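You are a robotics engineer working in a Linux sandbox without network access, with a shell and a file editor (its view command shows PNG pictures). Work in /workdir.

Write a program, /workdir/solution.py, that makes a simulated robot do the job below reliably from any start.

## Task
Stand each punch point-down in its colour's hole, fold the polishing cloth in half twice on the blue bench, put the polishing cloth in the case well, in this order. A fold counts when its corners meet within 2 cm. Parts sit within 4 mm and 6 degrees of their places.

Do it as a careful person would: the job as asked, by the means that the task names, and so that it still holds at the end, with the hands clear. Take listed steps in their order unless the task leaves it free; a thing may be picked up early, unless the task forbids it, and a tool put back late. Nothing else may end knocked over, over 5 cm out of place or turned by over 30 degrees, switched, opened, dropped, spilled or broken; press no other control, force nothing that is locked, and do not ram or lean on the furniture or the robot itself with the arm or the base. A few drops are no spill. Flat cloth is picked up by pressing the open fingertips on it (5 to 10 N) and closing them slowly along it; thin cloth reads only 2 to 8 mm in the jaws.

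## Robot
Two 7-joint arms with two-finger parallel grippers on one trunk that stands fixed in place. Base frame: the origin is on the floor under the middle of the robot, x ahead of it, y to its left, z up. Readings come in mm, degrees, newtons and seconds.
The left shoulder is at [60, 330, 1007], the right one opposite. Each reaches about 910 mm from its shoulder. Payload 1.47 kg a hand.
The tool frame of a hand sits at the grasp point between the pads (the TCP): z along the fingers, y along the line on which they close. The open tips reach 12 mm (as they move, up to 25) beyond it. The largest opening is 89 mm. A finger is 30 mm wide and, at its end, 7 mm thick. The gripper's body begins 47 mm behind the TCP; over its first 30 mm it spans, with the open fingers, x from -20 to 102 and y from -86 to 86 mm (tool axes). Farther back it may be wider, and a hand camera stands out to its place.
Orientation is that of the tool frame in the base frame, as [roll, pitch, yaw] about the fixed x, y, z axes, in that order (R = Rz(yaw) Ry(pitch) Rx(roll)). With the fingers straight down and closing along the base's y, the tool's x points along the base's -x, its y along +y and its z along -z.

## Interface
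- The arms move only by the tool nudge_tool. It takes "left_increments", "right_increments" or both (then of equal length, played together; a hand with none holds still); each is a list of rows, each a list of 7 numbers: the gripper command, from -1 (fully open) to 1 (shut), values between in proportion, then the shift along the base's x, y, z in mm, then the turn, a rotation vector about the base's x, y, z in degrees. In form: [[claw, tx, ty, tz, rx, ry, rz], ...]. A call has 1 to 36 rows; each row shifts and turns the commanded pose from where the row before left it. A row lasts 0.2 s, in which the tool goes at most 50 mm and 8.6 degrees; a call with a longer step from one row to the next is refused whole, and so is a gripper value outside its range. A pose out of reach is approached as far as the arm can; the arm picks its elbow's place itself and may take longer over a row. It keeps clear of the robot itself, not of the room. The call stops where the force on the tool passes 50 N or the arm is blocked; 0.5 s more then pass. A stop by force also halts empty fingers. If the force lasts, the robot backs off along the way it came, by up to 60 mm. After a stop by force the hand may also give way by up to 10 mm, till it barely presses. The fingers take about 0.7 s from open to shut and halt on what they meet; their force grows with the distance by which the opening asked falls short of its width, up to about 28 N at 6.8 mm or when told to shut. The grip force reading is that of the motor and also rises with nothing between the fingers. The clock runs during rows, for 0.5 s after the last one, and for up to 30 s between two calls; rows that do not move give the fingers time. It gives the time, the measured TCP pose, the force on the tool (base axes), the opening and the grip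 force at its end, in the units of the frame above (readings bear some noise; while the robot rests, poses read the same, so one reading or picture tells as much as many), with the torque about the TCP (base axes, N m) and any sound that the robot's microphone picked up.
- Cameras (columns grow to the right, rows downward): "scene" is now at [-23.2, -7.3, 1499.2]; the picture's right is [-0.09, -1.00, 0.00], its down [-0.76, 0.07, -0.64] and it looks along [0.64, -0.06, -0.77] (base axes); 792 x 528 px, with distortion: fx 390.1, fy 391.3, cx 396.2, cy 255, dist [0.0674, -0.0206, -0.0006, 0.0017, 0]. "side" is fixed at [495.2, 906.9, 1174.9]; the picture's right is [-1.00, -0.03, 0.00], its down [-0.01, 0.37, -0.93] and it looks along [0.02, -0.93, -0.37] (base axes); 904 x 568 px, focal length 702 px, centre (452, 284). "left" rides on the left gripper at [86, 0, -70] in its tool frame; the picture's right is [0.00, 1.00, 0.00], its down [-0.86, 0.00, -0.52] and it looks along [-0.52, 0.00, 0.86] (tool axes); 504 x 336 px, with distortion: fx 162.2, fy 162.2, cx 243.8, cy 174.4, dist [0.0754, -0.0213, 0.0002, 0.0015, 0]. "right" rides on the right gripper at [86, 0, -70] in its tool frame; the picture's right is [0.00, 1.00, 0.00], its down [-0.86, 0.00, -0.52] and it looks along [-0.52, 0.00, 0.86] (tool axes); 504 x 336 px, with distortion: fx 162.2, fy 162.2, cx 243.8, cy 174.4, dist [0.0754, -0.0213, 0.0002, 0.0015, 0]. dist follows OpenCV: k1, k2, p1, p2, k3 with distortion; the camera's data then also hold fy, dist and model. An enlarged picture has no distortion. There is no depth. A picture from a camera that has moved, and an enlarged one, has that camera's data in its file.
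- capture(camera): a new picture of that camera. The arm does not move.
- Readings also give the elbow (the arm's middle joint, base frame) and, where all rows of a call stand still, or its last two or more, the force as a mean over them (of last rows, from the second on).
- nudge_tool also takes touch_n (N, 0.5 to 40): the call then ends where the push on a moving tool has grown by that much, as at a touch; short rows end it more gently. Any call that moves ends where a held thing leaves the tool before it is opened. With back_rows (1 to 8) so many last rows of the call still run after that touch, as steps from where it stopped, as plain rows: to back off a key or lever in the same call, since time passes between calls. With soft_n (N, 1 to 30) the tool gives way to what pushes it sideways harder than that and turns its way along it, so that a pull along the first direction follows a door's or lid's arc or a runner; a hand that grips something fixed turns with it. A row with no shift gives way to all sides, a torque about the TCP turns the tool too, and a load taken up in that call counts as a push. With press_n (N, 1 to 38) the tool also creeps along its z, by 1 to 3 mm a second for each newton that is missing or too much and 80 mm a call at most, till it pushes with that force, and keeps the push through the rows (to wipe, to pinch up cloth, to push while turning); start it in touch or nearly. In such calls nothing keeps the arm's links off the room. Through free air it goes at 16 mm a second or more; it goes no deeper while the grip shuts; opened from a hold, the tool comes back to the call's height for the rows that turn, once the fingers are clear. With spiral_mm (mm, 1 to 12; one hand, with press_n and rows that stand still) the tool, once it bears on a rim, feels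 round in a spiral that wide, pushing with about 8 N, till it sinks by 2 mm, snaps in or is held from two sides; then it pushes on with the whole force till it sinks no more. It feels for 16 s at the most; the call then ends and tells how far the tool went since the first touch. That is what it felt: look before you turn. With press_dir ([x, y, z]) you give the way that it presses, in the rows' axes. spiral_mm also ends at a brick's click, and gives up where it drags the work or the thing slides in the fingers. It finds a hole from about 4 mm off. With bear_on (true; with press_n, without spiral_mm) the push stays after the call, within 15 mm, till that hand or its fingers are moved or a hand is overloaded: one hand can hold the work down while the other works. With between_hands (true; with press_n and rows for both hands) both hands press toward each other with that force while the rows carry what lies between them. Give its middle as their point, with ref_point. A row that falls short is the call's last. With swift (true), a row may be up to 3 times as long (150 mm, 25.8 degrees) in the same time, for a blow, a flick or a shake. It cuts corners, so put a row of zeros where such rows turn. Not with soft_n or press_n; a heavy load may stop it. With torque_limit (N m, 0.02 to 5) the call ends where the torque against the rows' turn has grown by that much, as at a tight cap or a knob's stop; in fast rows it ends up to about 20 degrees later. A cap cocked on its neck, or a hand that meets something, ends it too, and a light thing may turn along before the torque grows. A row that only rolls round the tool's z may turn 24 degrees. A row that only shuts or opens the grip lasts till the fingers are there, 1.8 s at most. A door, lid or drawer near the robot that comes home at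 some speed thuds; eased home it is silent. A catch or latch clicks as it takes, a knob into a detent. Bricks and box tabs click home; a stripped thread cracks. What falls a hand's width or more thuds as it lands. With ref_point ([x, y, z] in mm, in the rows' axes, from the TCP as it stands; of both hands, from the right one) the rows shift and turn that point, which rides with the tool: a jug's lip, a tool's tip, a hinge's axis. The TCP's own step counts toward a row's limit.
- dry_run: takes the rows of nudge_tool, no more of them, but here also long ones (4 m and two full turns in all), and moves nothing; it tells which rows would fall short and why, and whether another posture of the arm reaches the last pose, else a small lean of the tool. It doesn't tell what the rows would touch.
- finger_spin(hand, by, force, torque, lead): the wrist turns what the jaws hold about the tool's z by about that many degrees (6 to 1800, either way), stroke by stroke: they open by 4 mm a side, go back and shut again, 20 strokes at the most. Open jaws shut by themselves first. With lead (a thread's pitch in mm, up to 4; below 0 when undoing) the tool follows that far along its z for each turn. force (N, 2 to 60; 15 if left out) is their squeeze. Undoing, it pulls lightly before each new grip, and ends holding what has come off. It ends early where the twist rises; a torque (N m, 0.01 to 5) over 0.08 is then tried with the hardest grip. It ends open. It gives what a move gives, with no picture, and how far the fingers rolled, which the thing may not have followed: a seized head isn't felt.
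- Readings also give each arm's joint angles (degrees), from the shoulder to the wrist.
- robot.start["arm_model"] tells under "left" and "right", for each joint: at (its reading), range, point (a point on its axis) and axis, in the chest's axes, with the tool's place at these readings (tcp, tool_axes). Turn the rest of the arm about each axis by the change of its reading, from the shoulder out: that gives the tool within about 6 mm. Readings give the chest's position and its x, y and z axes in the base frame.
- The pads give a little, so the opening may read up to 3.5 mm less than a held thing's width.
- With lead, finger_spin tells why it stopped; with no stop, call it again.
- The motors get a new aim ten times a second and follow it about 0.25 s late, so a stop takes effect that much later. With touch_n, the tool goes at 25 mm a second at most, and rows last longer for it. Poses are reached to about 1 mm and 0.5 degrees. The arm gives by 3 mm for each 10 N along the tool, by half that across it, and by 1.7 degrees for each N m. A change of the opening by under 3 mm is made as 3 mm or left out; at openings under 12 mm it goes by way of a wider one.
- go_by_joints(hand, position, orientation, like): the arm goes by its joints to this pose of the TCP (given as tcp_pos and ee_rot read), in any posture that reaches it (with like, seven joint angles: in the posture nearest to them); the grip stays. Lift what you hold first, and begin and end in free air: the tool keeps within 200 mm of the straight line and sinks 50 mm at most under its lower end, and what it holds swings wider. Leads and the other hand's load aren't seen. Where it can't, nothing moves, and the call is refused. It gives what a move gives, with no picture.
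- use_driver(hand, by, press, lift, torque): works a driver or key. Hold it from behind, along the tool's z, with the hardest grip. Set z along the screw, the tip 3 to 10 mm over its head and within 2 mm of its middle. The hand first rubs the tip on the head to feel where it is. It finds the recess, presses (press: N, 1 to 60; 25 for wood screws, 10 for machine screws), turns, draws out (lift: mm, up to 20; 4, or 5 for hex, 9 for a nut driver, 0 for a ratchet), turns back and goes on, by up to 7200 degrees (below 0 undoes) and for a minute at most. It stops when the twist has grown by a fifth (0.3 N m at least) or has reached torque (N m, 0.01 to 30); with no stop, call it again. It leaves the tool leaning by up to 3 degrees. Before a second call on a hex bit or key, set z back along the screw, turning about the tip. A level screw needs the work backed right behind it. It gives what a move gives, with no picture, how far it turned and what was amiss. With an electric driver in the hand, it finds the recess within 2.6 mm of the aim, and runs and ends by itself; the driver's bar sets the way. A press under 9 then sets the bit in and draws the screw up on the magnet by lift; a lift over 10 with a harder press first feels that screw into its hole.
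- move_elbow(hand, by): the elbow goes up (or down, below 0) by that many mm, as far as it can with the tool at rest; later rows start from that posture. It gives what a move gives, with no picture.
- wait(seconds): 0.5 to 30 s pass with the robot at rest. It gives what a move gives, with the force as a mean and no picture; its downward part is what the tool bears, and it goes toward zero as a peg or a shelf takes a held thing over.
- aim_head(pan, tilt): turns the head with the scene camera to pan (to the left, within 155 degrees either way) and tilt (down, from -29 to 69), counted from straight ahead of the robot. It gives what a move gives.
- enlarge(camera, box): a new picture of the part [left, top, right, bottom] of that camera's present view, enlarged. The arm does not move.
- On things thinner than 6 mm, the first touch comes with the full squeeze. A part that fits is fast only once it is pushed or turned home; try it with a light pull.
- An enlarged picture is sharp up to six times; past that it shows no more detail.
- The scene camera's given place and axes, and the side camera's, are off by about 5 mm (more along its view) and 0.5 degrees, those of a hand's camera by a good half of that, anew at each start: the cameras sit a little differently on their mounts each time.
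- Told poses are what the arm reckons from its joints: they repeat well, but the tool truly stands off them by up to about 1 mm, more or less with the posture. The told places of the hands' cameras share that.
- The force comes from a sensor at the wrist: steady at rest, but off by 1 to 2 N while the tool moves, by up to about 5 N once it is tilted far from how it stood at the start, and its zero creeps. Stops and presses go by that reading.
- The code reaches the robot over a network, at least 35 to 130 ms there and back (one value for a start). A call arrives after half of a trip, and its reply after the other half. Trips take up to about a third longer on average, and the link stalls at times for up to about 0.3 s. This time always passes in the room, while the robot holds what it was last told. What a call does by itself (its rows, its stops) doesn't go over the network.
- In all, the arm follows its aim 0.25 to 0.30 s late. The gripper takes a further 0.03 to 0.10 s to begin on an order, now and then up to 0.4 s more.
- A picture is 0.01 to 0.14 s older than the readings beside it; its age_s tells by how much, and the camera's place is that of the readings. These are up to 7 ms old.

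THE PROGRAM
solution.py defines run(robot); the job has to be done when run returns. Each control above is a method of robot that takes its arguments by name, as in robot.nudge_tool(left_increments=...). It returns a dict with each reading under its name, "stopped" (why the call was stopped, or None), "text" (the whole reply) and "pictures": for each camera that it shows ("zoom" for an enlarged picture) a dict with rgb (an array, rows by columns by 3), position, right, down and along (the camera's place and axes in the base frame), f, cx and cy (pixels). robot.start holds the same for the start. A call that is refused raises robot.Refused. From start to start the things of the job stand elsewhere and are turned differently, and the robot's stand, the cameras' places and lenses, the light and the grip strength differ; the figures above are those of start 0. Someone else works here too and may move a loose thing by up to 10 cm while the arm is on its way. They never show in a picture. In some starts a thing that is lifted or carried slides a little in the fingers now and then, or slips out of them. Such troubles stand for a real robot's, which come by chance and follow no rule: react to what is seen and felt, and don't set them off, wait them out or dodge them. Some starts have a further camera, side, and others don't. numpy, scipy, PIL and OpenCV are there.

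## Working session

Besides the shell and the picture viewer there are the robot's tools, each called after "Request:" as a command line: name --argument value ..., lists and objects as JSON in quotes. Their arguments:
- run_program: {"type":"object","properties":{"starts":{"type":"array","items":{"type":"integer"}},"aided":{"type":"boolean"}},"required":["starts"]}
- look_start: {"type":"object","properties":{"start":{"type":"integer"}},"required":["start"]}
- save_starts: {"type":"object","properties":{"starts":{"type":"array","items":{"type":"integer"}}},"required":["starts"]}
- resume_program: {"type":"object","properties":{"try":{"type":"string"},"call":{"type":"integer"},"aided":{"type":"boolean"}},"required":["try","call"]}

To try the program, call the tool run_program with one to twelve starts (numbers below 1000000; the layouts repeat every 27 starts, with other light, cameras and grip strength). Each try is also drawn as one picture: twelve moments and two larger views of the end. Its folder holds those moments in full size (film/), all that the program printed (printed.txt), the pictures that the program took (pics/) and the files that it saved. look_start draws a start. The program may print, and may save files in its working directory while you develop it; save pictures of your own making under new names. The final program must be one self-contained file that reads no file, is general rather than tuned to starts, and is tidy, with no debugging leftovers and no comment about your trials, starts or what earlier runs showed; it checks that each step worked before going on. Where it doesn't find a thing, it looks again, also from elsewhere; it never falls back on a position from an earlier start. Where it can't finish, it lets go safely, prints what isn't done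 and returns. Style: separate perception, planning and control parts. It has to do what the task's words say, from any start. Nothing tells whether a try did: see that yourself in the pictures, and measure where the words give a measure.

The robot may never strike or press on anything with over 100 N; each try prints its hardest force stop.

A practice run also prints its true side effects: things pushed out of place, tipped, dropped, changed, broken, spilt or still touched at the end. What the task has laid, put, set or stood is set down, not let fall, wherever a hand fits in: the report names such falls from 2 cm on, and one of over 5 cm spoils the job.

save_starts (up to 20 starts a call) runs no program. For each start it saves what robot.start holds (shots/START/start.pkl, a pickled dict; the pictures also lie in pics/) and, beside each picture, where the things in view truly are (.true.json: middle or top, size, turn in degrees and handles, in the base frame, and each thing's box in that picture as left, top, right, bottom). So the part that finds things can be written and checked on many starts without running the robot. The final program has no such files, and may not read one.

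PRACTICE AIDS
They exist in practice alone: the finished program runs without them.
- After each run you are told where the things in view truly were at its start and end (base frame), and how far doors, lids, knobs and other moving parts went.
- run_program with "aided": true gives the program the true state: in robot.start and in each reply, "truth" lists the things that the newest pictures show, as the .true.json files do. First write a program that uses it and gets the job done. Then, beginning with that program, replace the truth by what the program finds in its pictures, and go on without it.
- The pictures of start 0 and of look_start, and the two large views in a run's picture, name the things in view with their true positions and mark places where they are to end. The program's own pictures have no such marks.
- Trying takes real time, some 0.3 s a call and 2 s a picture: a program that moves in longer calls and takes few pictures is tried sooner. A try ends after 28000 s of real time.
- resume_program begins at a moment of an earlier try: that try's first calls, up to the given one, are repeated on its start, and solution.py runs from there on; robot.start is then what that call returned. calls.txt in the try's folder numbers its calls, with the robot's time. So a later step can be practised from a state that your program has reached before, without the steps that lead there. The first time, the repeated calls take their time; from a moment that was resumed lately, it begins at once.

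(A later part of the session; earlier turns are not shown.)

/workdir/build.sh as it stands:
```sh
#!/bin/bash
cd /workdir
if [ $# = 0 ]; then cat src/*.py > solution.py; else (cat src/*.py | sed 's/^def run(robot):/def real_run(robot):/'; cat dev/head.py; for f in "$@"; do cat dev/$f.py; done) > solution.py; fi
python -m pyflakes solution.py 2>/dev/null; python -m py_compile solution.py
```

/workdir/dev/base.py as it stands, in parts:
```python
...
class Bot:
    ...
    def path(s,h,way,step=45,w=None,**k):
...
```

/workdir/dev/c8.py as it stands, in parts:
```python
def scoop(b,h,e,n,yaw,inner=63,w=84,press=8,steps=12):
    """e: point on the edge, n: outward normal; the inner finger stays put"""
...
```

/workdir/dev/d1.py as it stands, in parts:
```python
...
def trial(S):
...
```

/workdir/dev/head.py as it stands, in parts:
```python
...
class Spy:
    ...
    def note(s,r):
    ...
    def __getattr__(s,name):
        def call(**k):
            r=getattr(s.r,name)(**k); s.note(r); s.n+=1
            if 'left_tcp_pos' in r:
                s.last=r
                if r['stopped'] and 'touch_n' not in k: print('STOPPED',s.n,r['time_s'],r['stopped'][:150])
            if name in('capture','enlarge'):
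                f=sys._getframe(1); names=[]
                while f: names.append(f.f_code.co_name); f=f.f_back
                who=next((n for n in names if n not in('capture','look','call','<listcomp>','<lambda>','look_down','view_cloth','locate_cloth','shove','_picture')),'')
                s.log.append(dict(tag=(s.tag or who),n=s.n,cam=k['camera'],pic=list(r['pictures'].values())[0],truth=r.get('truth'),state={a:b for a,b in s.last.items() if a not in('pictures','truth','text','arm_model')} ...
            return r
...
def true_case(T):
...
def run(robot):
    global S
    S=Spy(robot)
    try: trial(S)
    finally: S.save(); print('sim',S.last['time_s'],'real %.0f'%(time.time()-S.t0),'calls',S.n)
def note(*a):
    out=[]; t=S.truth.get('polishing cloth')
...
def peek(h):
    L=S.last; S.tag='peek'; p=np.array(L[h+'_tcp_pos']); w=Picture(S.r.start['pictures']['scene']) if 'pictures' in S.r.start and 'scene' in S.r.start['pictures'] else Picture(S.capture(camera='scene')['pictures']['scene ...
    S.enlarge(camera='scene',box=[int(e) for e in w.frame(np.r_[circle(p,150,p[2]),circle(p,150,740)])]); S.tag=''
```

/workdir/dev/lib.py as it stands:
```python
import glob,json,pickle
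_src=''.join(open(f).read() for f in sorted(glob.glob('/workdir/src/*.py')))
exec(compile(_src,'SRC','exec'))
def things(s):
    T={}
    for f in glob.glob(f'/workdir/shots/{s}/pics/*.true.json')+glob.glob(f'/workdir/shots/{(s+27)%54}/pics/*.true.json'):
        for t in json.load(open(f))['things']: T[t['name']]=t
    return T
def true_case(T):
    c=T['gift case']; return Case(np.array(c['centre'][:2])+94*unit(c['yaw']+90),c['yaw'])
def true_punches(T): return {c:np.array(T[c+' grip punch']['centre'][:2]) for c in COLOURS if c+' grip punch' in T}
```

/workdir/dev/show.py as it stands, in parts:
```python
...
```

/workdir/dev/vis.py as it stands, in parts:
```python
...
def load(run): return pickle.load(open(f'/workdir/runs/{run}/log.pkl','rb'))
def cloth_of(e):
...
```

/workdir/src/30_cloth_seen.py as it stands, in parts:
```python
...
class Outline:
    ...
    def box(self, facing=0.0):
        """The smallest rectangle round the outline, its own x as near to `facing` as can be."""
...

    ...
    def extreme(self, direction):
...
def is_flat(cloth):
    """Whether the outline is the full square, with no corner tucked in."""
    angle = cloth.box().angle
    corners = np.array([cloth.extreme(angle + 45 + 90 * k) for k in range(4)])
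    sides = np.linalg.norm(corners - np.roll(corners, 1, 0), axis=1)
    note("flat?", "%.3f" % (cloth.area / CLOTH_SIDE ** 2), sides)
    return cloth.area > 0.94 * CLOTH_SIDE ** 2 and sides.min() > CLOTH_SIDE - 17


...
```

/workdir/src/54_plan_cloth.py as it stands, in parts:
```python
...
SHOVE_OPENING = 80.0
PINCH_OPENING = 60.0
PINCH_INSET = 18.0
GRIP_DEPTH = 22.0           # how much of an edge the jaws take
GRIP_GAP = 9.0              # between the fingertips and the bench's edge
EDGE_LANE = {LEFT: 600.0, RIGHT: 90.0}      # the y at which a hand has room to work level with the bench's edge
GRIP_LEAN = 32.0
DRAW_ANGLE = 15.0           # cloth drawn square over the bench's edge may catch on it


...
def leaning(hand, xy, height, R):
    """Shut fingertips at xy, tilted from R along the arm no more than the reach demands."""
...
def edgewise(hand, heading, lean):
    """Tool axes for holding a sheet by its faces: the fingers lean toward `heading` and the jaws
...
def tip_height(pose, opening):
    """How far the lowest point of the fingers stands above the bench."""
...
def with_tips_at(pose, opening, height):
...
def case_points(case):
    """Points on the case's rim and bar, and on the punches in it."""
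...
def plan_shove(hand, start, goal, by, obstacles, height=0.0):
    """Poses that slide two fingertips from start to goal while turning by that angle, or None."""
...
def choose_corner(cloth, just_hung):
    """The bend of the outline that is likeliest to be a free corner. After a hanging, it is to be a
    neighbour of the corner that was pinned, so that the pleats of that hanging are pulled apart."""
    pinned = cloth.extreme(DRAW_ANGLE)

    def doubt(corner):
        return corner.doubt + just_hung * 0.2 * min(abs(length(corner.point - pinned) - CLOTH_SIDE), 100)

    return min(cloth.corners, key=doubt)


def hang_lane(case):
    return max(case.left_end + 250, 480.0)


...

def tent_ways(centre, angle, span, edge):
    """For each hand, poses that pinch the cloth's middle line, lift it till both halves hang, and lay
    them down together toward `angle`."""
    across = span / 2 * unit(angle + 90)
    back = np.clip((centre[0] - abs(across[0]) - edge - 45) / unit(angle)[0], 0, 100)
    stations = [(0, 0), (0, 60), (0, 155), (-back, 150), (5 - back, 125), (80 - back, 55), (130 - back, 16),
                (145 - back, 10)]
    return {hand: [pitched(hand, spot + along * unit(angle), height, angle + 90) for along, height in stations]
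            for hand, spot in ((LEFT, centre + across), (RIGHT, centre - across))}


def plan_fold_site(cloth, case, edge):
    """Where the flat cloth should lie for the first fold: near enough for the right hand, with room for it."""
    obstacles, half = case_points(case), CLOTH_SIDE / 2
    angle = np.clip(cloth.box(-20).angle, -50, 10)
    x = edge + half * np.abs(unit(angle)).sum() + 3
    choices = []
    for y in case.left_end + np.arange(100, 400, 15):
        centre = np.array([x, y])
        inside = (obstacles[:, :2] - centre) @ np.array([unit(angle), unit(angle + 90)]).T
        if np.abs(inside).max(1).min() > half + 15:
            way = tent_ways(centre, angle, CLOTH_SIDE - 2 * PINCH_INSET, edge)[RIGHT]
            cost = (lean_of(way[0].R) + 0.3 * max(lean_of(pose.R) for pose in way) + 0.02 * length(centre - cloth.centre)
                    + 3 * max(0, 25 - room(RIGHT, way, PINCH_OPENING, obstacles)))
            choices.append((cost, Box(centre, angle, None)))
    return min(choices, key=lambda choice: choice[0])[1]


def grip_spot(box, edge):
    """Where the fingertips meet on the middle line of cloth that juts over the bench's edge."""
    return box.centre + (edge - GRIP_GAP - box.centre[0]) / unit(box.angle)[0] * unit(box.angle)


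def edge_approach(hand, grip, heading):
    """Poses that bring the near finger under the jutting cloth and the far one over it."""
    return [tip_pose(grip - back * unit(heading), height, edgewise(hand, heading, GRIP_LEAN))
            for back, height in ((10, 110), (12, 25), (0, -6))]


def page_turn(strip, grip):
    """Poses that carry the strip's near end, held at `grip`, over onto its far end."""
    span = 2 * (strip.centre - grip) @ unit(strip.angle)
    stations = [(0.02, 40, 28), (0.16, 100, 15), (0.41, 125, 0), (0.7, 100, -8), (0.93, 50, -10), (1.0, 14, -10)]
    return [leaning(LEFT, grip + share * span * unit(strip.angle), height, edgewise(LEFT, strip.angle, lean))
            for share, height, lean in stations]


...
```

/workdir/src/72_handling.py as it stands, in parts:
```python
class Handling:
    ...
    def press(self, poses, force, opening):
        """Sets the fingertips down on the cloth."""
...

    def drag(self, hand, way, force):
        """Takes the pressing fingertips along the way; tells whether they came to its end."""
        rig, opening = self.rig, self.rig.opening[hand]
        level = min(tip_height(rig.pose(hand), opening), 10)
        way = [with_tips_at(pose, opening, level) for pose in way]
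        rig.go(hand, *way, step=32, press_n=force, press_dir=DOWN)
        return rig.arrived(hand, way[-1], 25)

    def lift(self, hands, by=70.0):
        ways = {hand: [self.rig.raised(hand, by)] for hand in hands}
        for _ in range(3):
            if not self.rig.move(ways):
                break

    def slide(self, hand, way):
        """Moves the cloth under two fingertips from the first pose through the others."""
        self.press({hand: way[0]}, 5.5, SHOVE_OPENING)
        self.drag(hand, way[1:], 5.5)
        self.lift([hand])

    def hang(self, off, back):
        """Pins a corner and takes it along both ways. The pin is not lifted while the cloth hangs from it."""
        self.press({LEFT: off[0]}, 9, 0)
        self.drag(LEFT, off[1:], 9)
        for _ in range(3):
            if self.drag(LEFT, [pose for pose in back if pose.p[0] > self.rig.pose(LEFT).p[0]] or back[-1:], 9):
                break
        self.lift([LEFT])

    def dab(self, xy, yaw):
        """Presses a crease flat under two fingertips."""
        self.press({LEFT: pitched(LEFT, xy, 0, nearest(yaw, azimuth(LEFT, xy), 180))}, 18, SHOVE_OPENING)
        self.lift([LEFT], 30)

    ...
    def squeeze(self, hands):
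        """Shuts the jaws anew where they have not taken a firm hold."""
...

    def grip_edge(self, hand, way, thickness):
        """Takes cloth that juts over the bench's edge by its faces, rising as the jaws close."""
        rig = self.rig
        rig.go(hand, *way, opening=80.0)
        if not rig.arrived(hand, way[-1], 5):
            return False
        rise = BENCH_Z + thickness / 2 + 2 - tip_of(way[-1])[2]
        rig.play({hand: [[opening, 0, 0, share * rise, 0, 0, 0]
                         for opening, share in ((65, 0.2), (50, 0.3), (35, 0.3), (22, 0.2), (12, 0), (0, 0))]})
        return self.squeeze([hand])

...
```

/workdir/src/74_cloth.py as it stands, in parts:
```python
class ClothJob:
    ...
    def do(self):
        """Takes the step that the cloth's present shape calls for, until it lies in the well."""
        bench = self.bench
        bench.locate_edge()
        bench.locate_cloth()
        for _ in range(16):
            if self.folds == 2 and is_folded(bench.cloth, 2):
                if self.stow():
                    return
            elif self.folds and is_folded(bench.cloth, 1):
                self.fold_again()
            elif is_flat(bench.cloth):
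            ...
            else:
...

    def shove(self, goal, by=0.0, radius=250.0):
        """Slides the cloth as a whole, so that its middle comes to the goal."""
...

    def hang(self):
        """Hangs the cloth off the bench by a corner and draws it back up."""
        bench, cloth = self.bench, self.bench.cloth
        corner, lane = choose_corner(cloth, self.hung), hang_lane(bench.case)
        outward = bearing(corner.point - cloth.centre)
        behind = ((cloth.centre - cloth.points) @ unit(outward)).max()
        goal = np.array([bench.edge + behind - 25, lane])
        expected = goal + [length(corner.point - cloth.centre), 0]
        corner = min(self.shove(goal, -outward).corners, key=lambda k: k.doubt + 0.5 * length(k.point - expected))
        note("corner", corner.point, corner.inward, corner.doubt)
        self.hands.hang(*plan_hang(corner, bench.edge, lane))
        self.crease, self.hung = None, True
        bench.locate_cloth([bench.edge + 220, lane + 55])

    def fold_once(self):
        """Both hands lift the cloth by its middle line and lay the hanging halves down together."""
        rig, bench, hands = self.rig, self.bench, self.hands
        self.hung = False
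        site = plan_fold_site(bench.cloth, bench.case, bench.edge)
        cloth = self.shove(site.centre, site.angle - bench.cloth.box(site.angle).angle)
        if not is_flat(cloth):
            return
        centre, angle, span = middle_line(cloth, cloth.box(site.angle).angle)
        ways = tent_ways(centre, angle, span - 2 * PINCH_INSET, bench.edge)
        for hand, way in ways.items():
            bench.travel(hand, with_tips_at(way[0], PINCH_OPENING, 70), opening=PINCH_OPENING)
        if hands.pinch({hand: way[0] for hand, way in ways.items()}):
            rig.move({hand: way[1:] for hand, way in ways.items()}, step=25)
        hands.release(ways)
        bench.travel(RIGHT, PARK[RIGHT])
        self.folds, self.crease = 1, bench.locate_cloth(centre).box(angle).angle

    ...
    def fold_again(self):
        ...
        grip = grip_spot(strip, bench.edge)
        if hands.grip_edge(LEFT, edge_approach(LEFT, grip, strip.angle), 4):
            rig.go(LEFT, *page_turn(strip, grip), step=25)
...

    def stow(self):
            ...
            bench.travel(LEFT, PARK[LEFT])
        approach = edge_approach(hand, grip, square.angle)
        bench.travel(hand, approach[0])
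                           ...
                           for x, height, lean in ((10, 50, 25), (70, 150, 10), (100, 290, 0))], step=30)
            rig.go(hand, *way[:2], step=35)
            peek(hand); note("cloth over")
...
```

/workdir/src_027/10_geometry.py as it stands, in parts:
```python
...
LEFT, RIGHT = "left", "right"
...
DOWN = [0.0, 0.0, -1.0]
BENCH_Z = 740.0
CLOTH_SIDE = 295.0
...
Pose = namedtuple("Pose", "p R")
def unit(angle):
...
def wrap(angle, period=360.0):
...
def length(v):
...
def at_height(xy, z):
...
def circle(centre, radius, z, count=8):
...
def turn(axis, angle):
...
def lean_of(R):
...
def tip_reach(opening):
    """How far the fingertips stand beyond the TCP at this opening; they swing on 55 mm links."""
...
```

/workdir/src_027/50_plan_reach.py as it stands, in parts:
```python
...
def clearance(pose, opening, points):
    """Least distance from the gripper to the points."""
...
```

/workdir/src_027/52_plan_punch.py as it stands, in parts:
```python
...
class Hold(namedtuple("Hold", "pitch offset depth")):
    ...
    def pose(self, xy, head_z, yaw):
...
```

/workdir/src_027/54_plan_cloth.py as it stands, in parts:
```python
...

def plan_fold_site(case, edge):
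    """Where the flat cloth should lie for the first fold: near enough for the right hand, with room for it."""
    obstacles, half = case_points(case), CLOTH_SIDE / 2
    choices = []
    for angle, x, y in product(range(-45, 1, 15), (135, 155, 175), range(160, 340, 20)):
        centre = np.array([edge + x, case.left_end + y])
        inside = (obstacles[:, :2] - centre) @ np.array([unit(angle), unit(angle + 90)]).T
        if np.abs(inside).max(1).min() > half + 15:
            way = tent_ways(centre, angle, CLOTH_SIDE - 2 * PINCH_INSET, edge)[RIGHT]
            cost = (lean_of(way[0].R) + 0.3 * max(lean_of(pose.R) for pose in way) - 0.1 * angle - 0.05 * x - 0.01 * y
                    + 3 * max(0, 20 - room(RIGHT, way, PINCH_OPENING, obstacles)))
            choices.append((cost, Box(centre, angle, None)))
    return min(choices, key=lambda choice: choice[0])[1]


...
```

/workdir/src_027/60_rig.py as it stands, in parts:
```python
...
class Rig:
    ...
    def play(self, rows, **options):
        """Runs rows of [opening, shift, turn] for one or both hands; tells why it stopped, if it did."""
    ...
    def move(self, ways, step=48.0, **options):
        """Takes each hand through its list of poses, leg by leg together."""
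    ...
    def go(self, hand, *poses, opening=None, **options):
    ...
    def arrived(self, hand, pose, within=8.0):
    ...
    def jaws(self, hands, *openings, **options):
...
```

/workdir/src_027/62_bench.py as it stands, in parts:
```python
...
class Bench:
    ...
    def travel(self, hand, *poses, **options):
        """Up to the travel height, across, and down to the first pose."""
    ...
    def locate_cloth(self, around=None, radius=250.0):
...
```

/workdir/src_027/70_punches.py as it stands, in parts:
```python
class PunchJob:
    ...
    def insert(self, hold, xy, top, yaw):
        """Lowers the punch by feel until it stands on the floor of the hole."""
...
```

```bash
cd /workdir && grep -v STOPPED runs/030_start11/printed.txt | head -32 | cut -c1-130; for s in 10 20; do echo == $s; grep -E "flat|corner" runs/030_start$s/printed.txt | cut -c1-80 | paste - - | head -16; done; grep -A9 -E "^ *(19[5-9]|20[0-2]) " runs/030_start10/calls.txt | cut -c1-200 | head -12; python dev/show.py 030_start10 7 280 'hang|fold'
```

```text
#12 24 mount left [-0.7, 1.1, 5.6, 0.1, -0.3, 0.2]
#19 34 cloth [425.5, 309.1] | open 0.42 top 50 d [89, 244, 253]  
#19 34 flat? 0.404 [200.1, 219.2, 155.2, 130.2]
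#25 44 cloth [330.2, 482.8] | open 0.44 top 41 d [84, 247, 286]  
#25 44 corner [443.5, 467.4] 187.6 5.2
#32 63 cloth [449.2, 555.2] | open 0.61 top 19 d [144, 294, 413]  
#32 63 flat? 0.573 [287.0, 147.0, 260.4, 288.1]
#38 75 cloth [317.0, 481.0] | open 0.60 top 20 d [143, 292, 409]  
#38 75 corner [445.8, 489.2] 178.0 3.9
#45 92 cloth [447.8, 563.4] | open 0.98 top 8 d [287, 399, 420]  
#45 92 flat? 0.951 [286.7, 288.9, 282.9, 284.6]
#51 102 cloth [442.9, 339.0] | open 0.97 top 16 d [278, 399, 416]  
#51 102 flat? 0.941 [287.6, 285.0, 273.6, 292.0]
#51 102 flat? 0.941 [287.6, 285.0, 273.6, 292.0]
#57 113 cloth [405.6, 468.3] | open 0.88 top 19 d [251, 387, 401]  
#57 113 corner [585.9, 390.0] 149.5 3.5
#64 133 cloth [438.5, 563.7] | open 0.54 top 21 d [167, 295, 418]  
#64 133 flat? 0.509 [37.0, 291.4, 203.8, 385.1]
#70 145 cloth [307.6, 481.5] | open 0.55 top 21 d [166, 286, 413]  
#70 145 corner [433.9, 489.7] 178.5 8.4
#77 162 cloth [450.3, 559.7] | open 0.98 top 8 d [288, 397, 420]  
#77 162 flat? 0.947 [286.6, 286.9, 282.5, 283.7]
#83 172 cloth [441.1, 339.0] | open 0.96 top 16 d [278, 397, 416]  
#83 172 flat? 0.939 [287.9, 282.5, 274.7, 292.2]
#83 172 flat? 0.939 [287.9, 282.5, 274.7, 292.2]
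#89 182 cloth [405.9, 473.5] | open 0.90 top 19 d [256, 394, 400]  
#89 182 corner [586.7, 395.2] 152.6 2.8
#96 202 cloth [436.5, 566.8] | open 0.51 top 21 d [51, 295, 418]  
#96 202 flat? 0.469 [15.5, 399.0, 113.4, 344.5]
#102 214 cloth [313.8, 482.0] | open 0.51 top 18 d [47, 292, 413]  
#102 214 corner [434.1, 495.2] 181.9 6.4
#109 231 cloth [449.0, 560.9] | open 0.98 top 7 d [288, 399, 420]  
== 10
#25 41 flat? 0.385 [111.6, 217.4, 164.3, 158.8]	#31 52 corner [527.0, 466.3] 192.3 3.0
#38 70 flat? 0.582 [285.4, 148.0, 248.3, 286.5]	#44 83 corner [545.8, 487.2] 179.9 8.6
#51 101 flat? 0.938 [280.6, 285.1, 281.6, 281.3]	#57 113 corner [687.4, 525.2] 193.9 4.2
#64 132 flat? 0.627 [285.7, 157.9, 261.8, 287.3]	#70 145 corner [571.7, 491.1] 181.2 7.2
#77 163 flat? 0.936 [283.5, 287.0, 277.4, 283.4]	#83 175 corner [683.2, 434.0] 163.3 7.8
#90 194 flat? 0.692 [286.5, 288.3, 282.9, 173.7]	#96 206 corner [594.7, 522.7] 193.9 6.8
#103 224 flat? 0.939 [280.6, 286.8, 281.4, 283.2]	#109 236 corner [680.6, 425.0] 160.1 9.4
#116 255 flat? 0.608 [283.2, 135.5, 277.1, 285.2]	#123 269 corner [562.8, 505.2] 189.4 7.3
#130 287 flat? 0.932 [280.7, 285.0, 278.6, 282.0]	#137 301 corner [687.8, 524.1] 192.8 5.6
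#144 320 flat? 0.592 [283.3, 133.1, 279.2, 283.7]	#150 331 corner [550.0, 472.3] 180.4 8.6
#157 349 flat? 0.936 [281.5, 285.0, 279.2, 281.6]	#163 361 corner [669.6, 405.9] 151.4 11.4
#170 380 flat? 0.622 [284.1, 153.7, 256.7, 284.3]	#176 393 corner [564.1, 489.6] 181.6 7.7
#183 411 flat? 0.942 [279.6, 287.7, 283.9, 282.6]	#189 421 flat? 0.922 [281.6, 281.6, 275.1, 289.7]
#189 421 flat? 0.922 [281.6, 281.6, 275.1, 289.7]	#195 431 corner [709.1, 463.3] 182.7 8.3
== 20
#19 31 flat? 0.296 [181.2, 157.0, 143.8, 122.4]	#25 41 corner [503.1, 452.4] 190.9 1.4
#32 59 flat? 0.562 [278.2, 129.0, 271.1, 285.4]	#38 72 corner [545.7, 497.5] 182.9 7.0
#45 90 flat? 0.933 [283.7, 286.0, 281.7, 277.9]	#51 102 corner [665.2, 566.0] 205.7 3.0
#58 119 flat? 0.609 [282.8, 152.0, 257.4, 286.3]	#64 131 corner [553.0, 460.6] 174.4 7.6
#71 148 flat? 0.933 [281.9, 286.9, 280.9, 279.8]	#77 160 corner [693.6, 516.2] 190.8 5.5
#84 179 flat? 0.486 [35.6, 304.9, 143.6, 375.9]	#90 191 corner [536.2, 461.3] 176.4 6.2
#97 209 flat? 0.927 [279.5, 284.4, 277.2, 282.4]	#103 221 corner [683.5, 526.9] 193.6 12.8
#110 239 flat? 0.649 [285.1, 288.7, 237.6, 188.5]	#116 252 corner [584.9, 490.6] 180.7 8.0
#123 269 flat? 0.922 [280.9, 285.9, 275.5, 279.2]	#129 281 corner [687.4, 520.0] 191.1 9.5
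#136 300 flat? 0.605 [281.7, 159.9, 241.4, 285.8]	#142 312 corner [557.5, 465.6] 173.0 6.2
#149 330 flat? 0.925 [281.6, 281.1, 277.4, 279.8]	#155 342 corner [674.7, 420.8] 158.2 12.3
#162 361 flat? 0.602 [283.3, 286.7, 207.8, 185.5]	#168 373 corner [552.3, 488.4] 184.3 6.0
#175 391 flat? 0.924 [281.6, 283.0, 276.6, 275.7]	#181 402 corner [685.6, 527.7] 193.5 10.9
#188 421 flat? 0.618 [283.4, 140.9, 271.2, 283.3]	#194 433 corner [572.3, 495.2] 182.3 6.4
#201 451 flat? 0.927 [282.6, 282.8, 276.8, 278.7]	#207 464 corner [683.5, 433.7] 162.2 10.5
#214 482 flat? 0.630 [283.1, 285.2, 268.4, 148.4]	#221 495 corner [572.2, 440.7] 164.0 6.3
195 430.8 s enlarge
196 433.8 s nudge_tool
197 435.1 s nudge_tool
198 442.6 s nudge_tool
199 446.5 s nudge_tool
200 447.7 s nudge_tool
201 450.4 s nudge_tool
202 450.5 s enlarge
203 453.4 s go_by_joints
204 453.6 s capture
205 455.4 s nudge_tool
206 455.5 s enlarge
```

View /workdir/v/a.png

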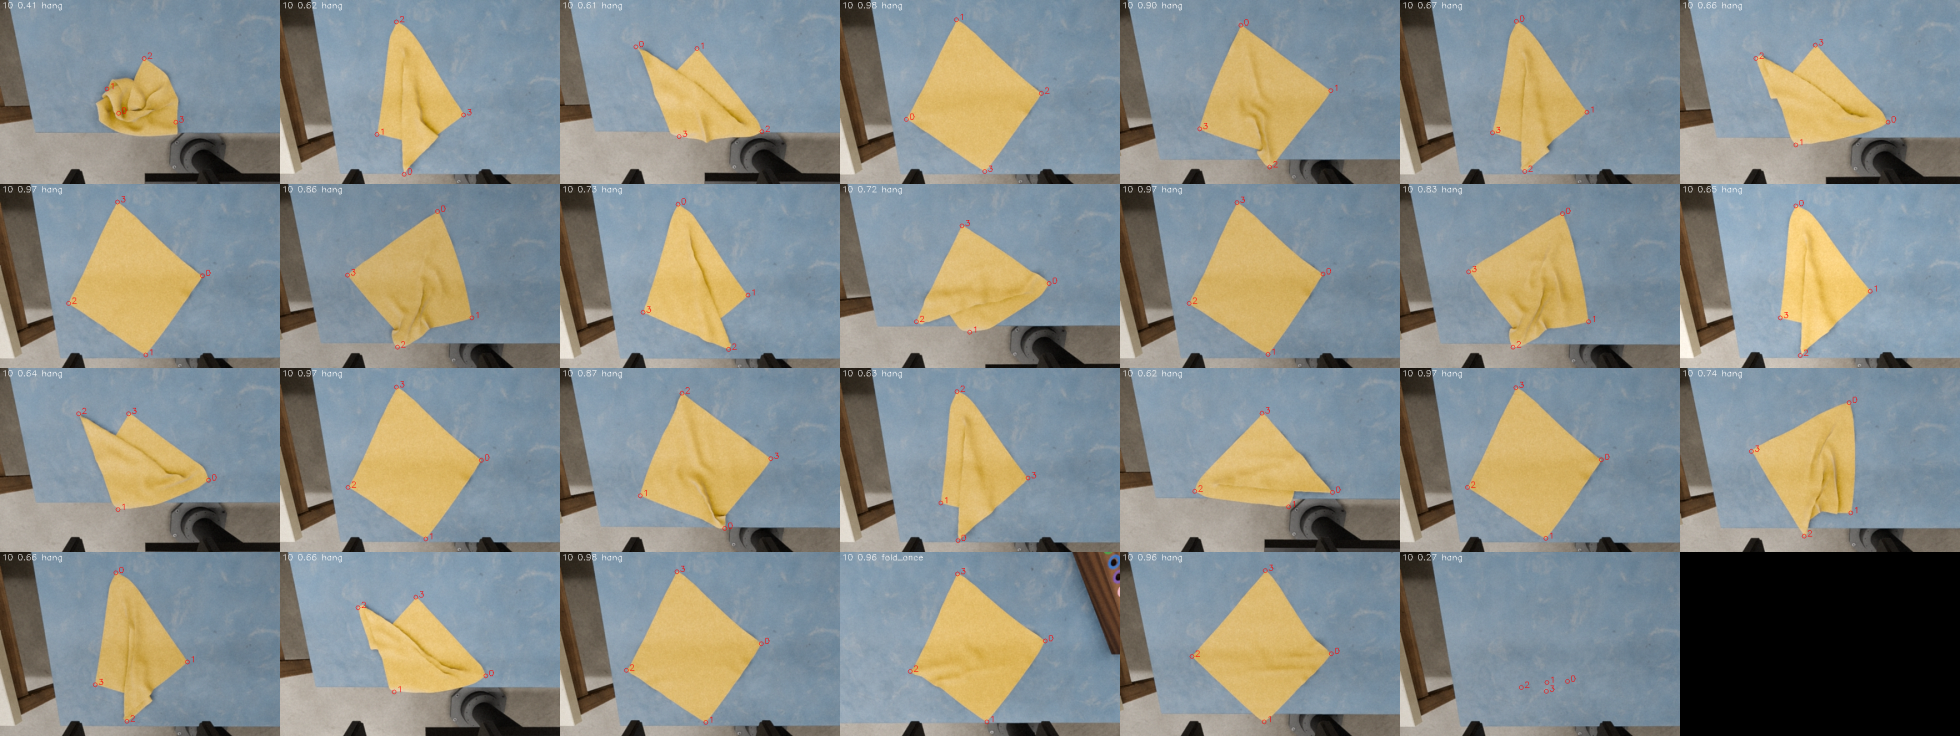

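```bash
cd /workdir && cat > /tmp/creep.py <<'E'
exec(open('/workdir/dev/lib.py').read())
import re,sys
sys.path.insert(0,'/workdir/dev'); from vis import load,cloth_of
for run,xe,lane in (('030_start11',232,480),('030_start10',332,480),('030_start20',332,480)):
    L={e['n']:e for e in load(run)}; out=[]
    for line in open(f'/workdir/runs/{run}/printed.txt'):
        m=re.match(r'#(\d+) \d+ corner \[(.*), (.*)\] (\S+) (\S+)',line)
        if not m: continue
        n=int(m[1]); c=np.array([float(m[2]),float(m[3])]); inw=float(m[4]); pin=c+26*unit(inw)
        K=np.array(cloth_of(L[n])['own_corners']); i=np.argmin(np.linalg.norm(K[:,:2]-pin,axis=1))
        n2=min(k for k in L if k>n); t=cloth_of(L[n2]); K2=np.array(t['own_corners']); end=np.array([xe+18,lane])+400*unit(15)
        d=K2[i,:2]-end
        out.append('c%d in %.0f,%.0f -> %.0f,%.0f (%.2f)'%(i,(K[i,:2]-pin)@unit(inw+180),(K[i,:2]-pin)@unit(inw+270),d@unit(12),d@unit(102),t['lies_open']))
    print(run); print('\n'.join('   '+' | '.join(out[k:k+3]) for k in range(0,len(out),3)))
E
python /tmp/creep.py; ls runs/030_start10/film | head -20
```

```text
030_start11
   c2 in 28,-1 -> 21,4 (0.61) | c1 in 28,-0 -> 23,-2 (0.98) | c2 in 28,-1 -> 23,6 (0.54)
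   c1 in 28,-1 -> 24,0 (0.98) | c2 in 28,-3 -> 18,-1 (0.51) | c3 in -19,4 -> -395,32 (0.98)
030_start10
   c2 in 31,2 -> 17,6 (0.62) | c1 in 32,2 -> 21,5 (0.98) | c0 in 32,1 -> 18,5 (0.67)
   c3 in 31,2 -> 24,3 (0.97) | c0 in 30,3 -> 21,3 (0.73) | c3 in 31,2 -> 24,5 (0.97)
   c0 in 30,1 -> 18,8 (0.65) | c3 in 31,3 -> 23,5 (0.97) | c2 in 29,1 -> 15,6 (0.63)
   c3 in 31,3 -> 23,7 (0.97) | c0 in 30,2 -> 21,8 (0.66) | c3 in 31,2 -> 22,5 (0.98)
   c3 in 31,1 -> -478,1 (0.27)
030_start20
   c2 in 31,-0 -> 18,4 (0.61) | c1 in 31,0 -> 24,1 (0.98) | c0 in 30,0 -> 18,4 (0.66)
   c1 in 31,1 -> 26,2 (0.98) | c0 in 29,0 -> 17,6 (0.54) | c1 in 31,0 -> 23,2 (0.97)
   c0 in 30,1 -> 22,2 (0.70) | c3 in 31,-1 -> 24,1 (0.96) | c2 in 31,0 -> 18,1 (0.65)
   c3 in 31,-0 -> 23,3 (0.96) | c0 in 31,-0 -> 21,3 (0.65) | c3 in 31,0 -> 25,2 (0.96)
   c2 in 32,0 -> 21,2 (0.67) | c1 in 31,-0 -> 23,2 (0.98) | c2 in 31,-0 -> 21,0 (0.68)
   c3 in 30,-2 -> -386,-9 (0.25)
00_0s.png
01_21s.png
02_45s.png
03_74s.png
04_98s.png
05_124s.png
06_149s.png
07_197s.png
08_247s.png
09_316s.png
10_393s.png
11_473s.png
```

```bash
cd /workdir && cp -r src src_030 && python - <<'E'
p='src/54_plan_cloth.py'; s=open(p).read()
s=s.replace("GRIP_GAP = 9.0 ","GRIP_GAP = 6.0 ")
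s=s.replace("GRIP_LEAN = 32.0\n","GRIP_LEAN = {LEFT: 48.0, RIGHT: 32.0}\n")
s=s.replace("DRAW_ANGLE = 15.0           # cloth drawn square over the bench's edge may catch on it\n","SPREAD_ANGLE = 100.0        # the way that the hand goes as it lays the cloth out\nDIAGONAL = CLOTH_SIDE * 2 ** 0.5\n")
s=s.replace("cloth.extreme(DRAW_ANGLE)","cloth.extreme(SPREAD_ANGLE)")
a=s.index("def hang_lane"); b=s.index("def tent_ways")
s=s[:a]+'''def lift_way(hand, grip, heading, height):
    """Poses that raise an edge gripped at the bench's edge until the cloth hangs over the bench."""
    return [leaning(hand, grip + [x, 0], up, edgewise(hand, heading, lean))
            for x, up, lean in ((10, 45, GRIP_LEAN[hand] - 10), (70, 150, 15), (120, height, 0))]


def spread_way(site):
    """Poses that lower the cloth, hanging by a corner, and lay it out round the site."""
    hanging = DIAGONAL - GRIP_DEPTH
    stations = [(-40, hanging + 35, 0), (-35, hanging + 12, 0), (15, hanging - 15, 0), (135, hanging - 120, 5),
                (280, hanging - 270, 15), (hanging - 35, 45, 30), (hanging - 5, 17, 30)]
    return [leaning(LEFT, site + (along - DIAGONAL / 2) * unit(SPREAD_ANGLE), height,
                    edgewise(LEFT, SPREAD_ANGLE + 180, lean)) for along, height, lean in stations]


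'''+s[b:]
a=s.index("def plan_fold_site"); b=s.index("def grip_spot")
s=s[:a]+'''def plan_fold_site(case, edge):
    """Where the flat cloth should lie for the first fold: near enough for the right hand, with room for it."""
    obstacles, x = case_points(case), edge + DIAGONAL / 2 + 5
    behind = (obstacles[:, :2] - [x, 0]) @ unit(SPREAD_ANGLE)
    nearest_y = max((behind.max() + DIAGONAL / 2 + 45) / unit(SPREAD_ANGLE)[1], 300)
    for y in nearest_y + np.arange(0, 100, 10):
        way = tent_ways(np.array([x, y]), SPREAD_ANGLE - 135, CLOTH_SIDE - 2 * PINCH_INSET, edge)[RIGHT]
        if min(clearance(pose, PINCH_OPENING, obstacles) for pose in way) > 25:
            break
    return np.array([x, y])


'''+s[b:]
a=s.index("def edge_approach"); b=s.index("def page_turn")
s=s[:a]+'''def scoop_way(hand, grip, heading, thickness):
    """(opening, pose) pairs that bring the near fingertip under jutting cloth, even if it droops, raise
    it, and close the far finger on it."""
    R = edgewise(hand, heading, GRIP_LEAN[hand])
    upward = R[:, 1] * np.sign(R[2, 1])
    return [(opening, Pose(at_height(grip - back * unit(heading), BENCH_Z + height) + opening / 2 * upward
                           - tip_reach(opening) * R[:, 2], R))
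            for opening, back, height in ((80, 50, 90), (80, 50, -24), (80, 2, -24), (80, 2, -10), (62, 2, 0),
                                          (44, 2, 1), (26, 2, 1), (thickness + 8, 2, 1), (thickness, 2, 1))]


'''+s[b:]
s=s.replace("[(0.02, 40, 28), (0.16","[(0.02, 40, 38), (0.16")
open(p,'w').write(s)

p='src/72_handling.py'; s=open(p).read()
a=s.index("    def drag("); b=s.index("    def lift(")
s=s[:a]+s[b:]
a=s.index("    def slide("); b=s.index("    def dab(")
s=s[:a]+'''    def slide(self, hand, way):
        """Moves the cloth under two fingertips from the first pose through the others."""
        rig = self.rig
        self.press({hand: way[0]}, 5.5, SHOVE_OPENING)
        level = min(tip_height(rig.pose(hand), SHOVE_OPENING), 10)
        rig.go(hand, *[with_tips_at(pose, SHOVE_OPENING, level) for pose in way[1:]], step=32,
               press_n=5.5, press_dir=DOWN)
        self.lift([hand])

'''+s[b:]
a=s.index("    def grip_edge(")
s=s[:a]+'''    def scoop(self, hand, way):
        """Takes cloth that juts over the bench's edge by its faces."""
        rig = self.rig
        rig.go(hand, *[pose for _, pose in way[:3]], opening=way[0][0], step=35)
        if not rig.arrived(hand, way[2][1], 5):
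            return False
        poses = [rig.pose(hand)] + [pose for _, pose in way[3:]]
        rows = [[opening, *(to.p - at.p), 0, 0, 0] for (opening, _), at, to in zip(way[3:], poses, poses[1:])]
        rig.play({hand: rows[:-1] + [[0, *rows[-1][1:]], [0, *rig.STILL]]})
        return self.squeeze([hand])

    def release(self, hands, opening=50.0):
        """Opens the jaws and draws them back along the fingers."""
        rig = self.rig
        rig.jaws(hands, opening / 2, opening)
        rig.move({hand: [Pose(rig.pose(hand).p - 35 * rig.pose(hand).R[:, 2], rig.pose(hand).R)] for hand in hands})
        self.lift(hands, 45)
'''
open(p,'w').write(s)

p='src/74_cloth.py'; s=open(p).read()
a=s.index("    def hang("); b=s.index("        centre, angle, span = middle_line")
s=s[:a]+'''    def hang(self):
        """Takes a corner at the bench's edge, lifts the cloth by it till it hangs free, and lays it out."""
        rig, bench, hands = self.rig, self.bench, self.hands
        corner = choose_corner(bench.cloth, self.hung)
        out = corner.point - bench.cloth.centre
        expected = np.array([bench.edge + 35, EDGE_LANE[LEFT]])
        by = wrap(-corner.inward)
        cloth = self.shove(expected - turn("z", by)[:2, :2] @ out, by)
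        corner = min(cloth.corners, key=lambda k: k.doubt + 0.5 * length(k.point - expected))
        note("corner", corner.point, corner.inward, corner.doubt)
        grip = np.array([bench.edge - GRIP_GAP, EDGE_LANE[LEFT]])
        hands.slide(LEFT, plan_shove(LEFT, corner.point + 80 * unit(corner.inward), grip + [80 - GRIP_DEPTH, 0],
                                     -wrap(corner.inward), case_points(bench.case)))
        bench.locate_cloth(grip + [100, 0], 220)
        site = plan_fold_site(bench.case, bench.edge)
        self.crease, self.hung = None, hands.scoop(LEFT, scoop_way(LEFT, grip, 0, 2))
        peek(LEFT)
        if self.hung:
            way = spread_way(site)
            rig.go(LEFT, *lift_way(LEFT, grip, 0, DIAGONAL + 15), way[0], step=40)
            peek(LEFT); note("cloth hangs")
            rig.go(LEFT, *way[1:], step=28)
        hands.release([LEFT], 36)
        bench.locate_cloth(site)

    def fold_once(self):
        """Both hands lift the cloth by its middle line and lay the hanging halves down together."""
        rig, bench, hands, cloth = self.rig, self.bench, self.hands, self.bench.cloth
        self.hung = False
'''+s[b:]
s=s.replace("cloth.box(site.angle).angle)\n        ways","cloth.box(SPREAD_ANGLE - 135).angle)\n        ways")
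s=s.replace("if hands.grip_edge(LEFT, edge_approach(LEFT, grip, strip.angle), 4):","if hands.scoop(LEFT, scoop_way(LEFT, grip, strip.angle, 4)):")
a=s.index("        approach = edge_approach"); b=s.index("            rig.go(hand, *way[:2]")
s=s[:a]+'''        approach = scoop_way(hand, grip, square.angle, 8)
        bench.travel(hand, approach[0][1])
        if hands.scoop(hand, approach):
            peek(hand)
            rig.go(hand, *lift_way(hand, grip, square.angle, 290), step=30)
'''+s[b:]
s=s.replace("for _ in range(16):","for _ in range(7):")
open(p,'w').write(s)
p='src/30_cloth_seen.py'; s=open(p).read()
s=s.replace("cloth.area > 0.94 * CLOTH_SIDE ** 2 and sides.min() > CLOTH_SIDE - 17","cloth.area > 0.915 * CLOTH_SIDE ** 2 and sides.min() > CLOTH_SIDE - 22")
open(p,'w').write(s)
p='dev/head.py'; s=open(p).read()
s=s.replace("circle(p,150,p[2]),circle(p,150,740)","circle(p,90,p[2]),circle(p,170 if p[2]>900 else 90,740)")
s=s.replace("    try: trial(S)\n","    try: trial(S)\n    except Failed as e: print('FAILED',e)\n")
s=s.replace("and 'touch_n' not in k:","and 'touch_n' not in k and 'held thing' not in r['stopped']:")
open(p,'w').write(s)
E
cat > /tmp/q.py <<'E'
exec(open('/workdir/dev/lib.py').read())
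for s in range(27):
    T=things(s); case=true_case(T); xe=T['blue bench']['top'][0]-423
    site=plan_fold_site(case,xe); w=tent_ways(site,-35,259,xe)[RIGHT]; W=spread_way(site)
    print('%2d'%s,int(xe),int(case.left_end),site.round(),'pitch %.0f %.0f'%(lean_of(w[0].R),max(lean_of(q.R) for q in w)),'lay',[round(lean_of(q.R)) for q in W],W[-1].p.round())
E
python /tmp/q.py | paste - -
```

```text
 0 332 216 [546. 494.] pitch 38 42 lay [6, 2, 0, 5, 15, 30, 30] [512. 685. 779.]	 1 332 57 [546. 304.] pitch 0 2 lay [15, 11, 3, 5, 15, 30, 30] [512. 495. 779.]
 2 332 160 [546. 407.] pitch 15 21 lay [9, 5, 0, 5, 15, 30, 30] [512. 598. 779.]	 3 382 99 [596. 363.] pitch 14 17 lay [18, 15, 8, 5, 15, 30, 30] [562. 554. 779.]
 4 332 90 [546. 343.] pitch 3 8 lay [12, 9, 0, 5, 15, 30, 30] [512. 534. 779.]	 5 382 117 [596. 375.] pitch 16 19 lay [18, 14, 7, 5, 15, 30, 30] [562. 566. 779.]
 6 332 223 [546. 478.] pitch 33 37 lay [6, 2, 0, 5, 15, 30, 30] [512. 669. 779.]	 7 332 191 [546. 430.] pitch 20 26 lay [8, 4, 0, 5, 15, 30, 30] [512. 622. 779.]
 8 432 71 [646. 336.] pitch 17 20 lay [27, 24, 17, 5, 15, 30, 30] [612. 527. 779.]	 9 382 80 [596. 305.] pitch 4 8 lay [22, 18, 11, 5, 15, 30, 30] [562. 496. 779.]
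10 332 74 [546. 300.] pitch 0 1 lay [15, 11, 3, 5, 15, 30, 30] [512. 491. 779.]	11 232 112 [446. 347.] pitch 0 1 lay [0, 0, 0, 5, 15, 30, 30] [412. 538. 779.]
12 382 205 [596. 463.] pitch 38 39 lay [14, 11, 4, 5, 15, 30, 30] [562. 654. 779.]	13 332 148 [546. 379.] pitch 10 15 lay [10, 6, 0, 5, 15, 30, 30] [512. 570. 779.]
14 282 97 [496. 335.] pitch 0 3 lay [6, 2, 0, 5, 15, 30, 30] [462. 526. 779.]	15 332 137 [546. 409.] pitch 16 21 lay [9, 5, 0, 5, 15, 30, 30] [512. 601. 779.]
16 382 93 [596. 311.] pitch 5 9 lay [21, 18, 10, 5, 15, 30, 30] [562. 502. 779.]	17 332 58 [546. 300.] pitch 0 1 lay [15, 11, 3, 5, 15, 30, 30] [512. 491. 779.]
18 332 213 [546. 469.] pitch 30 35 lay [6, 2, 0, 5, 15, 30, 30] [512. 660. 779.]	19 282 218 [496. 450.] pitch 18 26 lay [0, 0, 0, 5, 15, 30, 30] [462. 641. 779.]
20 332 217 [546. 477.] pitch 32 37 lay [6, 2, 0, 5, 15, 30, 30] [512. 668. 779.]	21 332 165 [546. 414.] pitch 17 22 lay [8, 5, 0, 5, 15, 30, 30] [512. 605. 779.]
22 332 83 [546. 351.] pitch 5 10 lay [12, 8, 0, 5, 15, 30, 30] [512. 542. 779.]	23 332 125 [546. 361.] pitch 7 12 lay [11, 7, 0, 5, 15, 30, 30] [512. 552. 779.]
24 332 51 [546. 313.] pitch 0 3 lay [14, 11, 2, 5, 15, 30, 30] [512. 504. 779.]	25 332 30 [546. 300.] pitch 0 1 lay [15, 11, 3, 5, 15, 30, 30] [512. 491. 779.]
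26 332 150 [546. 394.] pitch 13 18 lay [9, 6, 0, 5, 15, 30, 30] [512. 585. 779.]	
```

```bash
cd /workdir && ./build.sh f3
```

```text
(no output)
```

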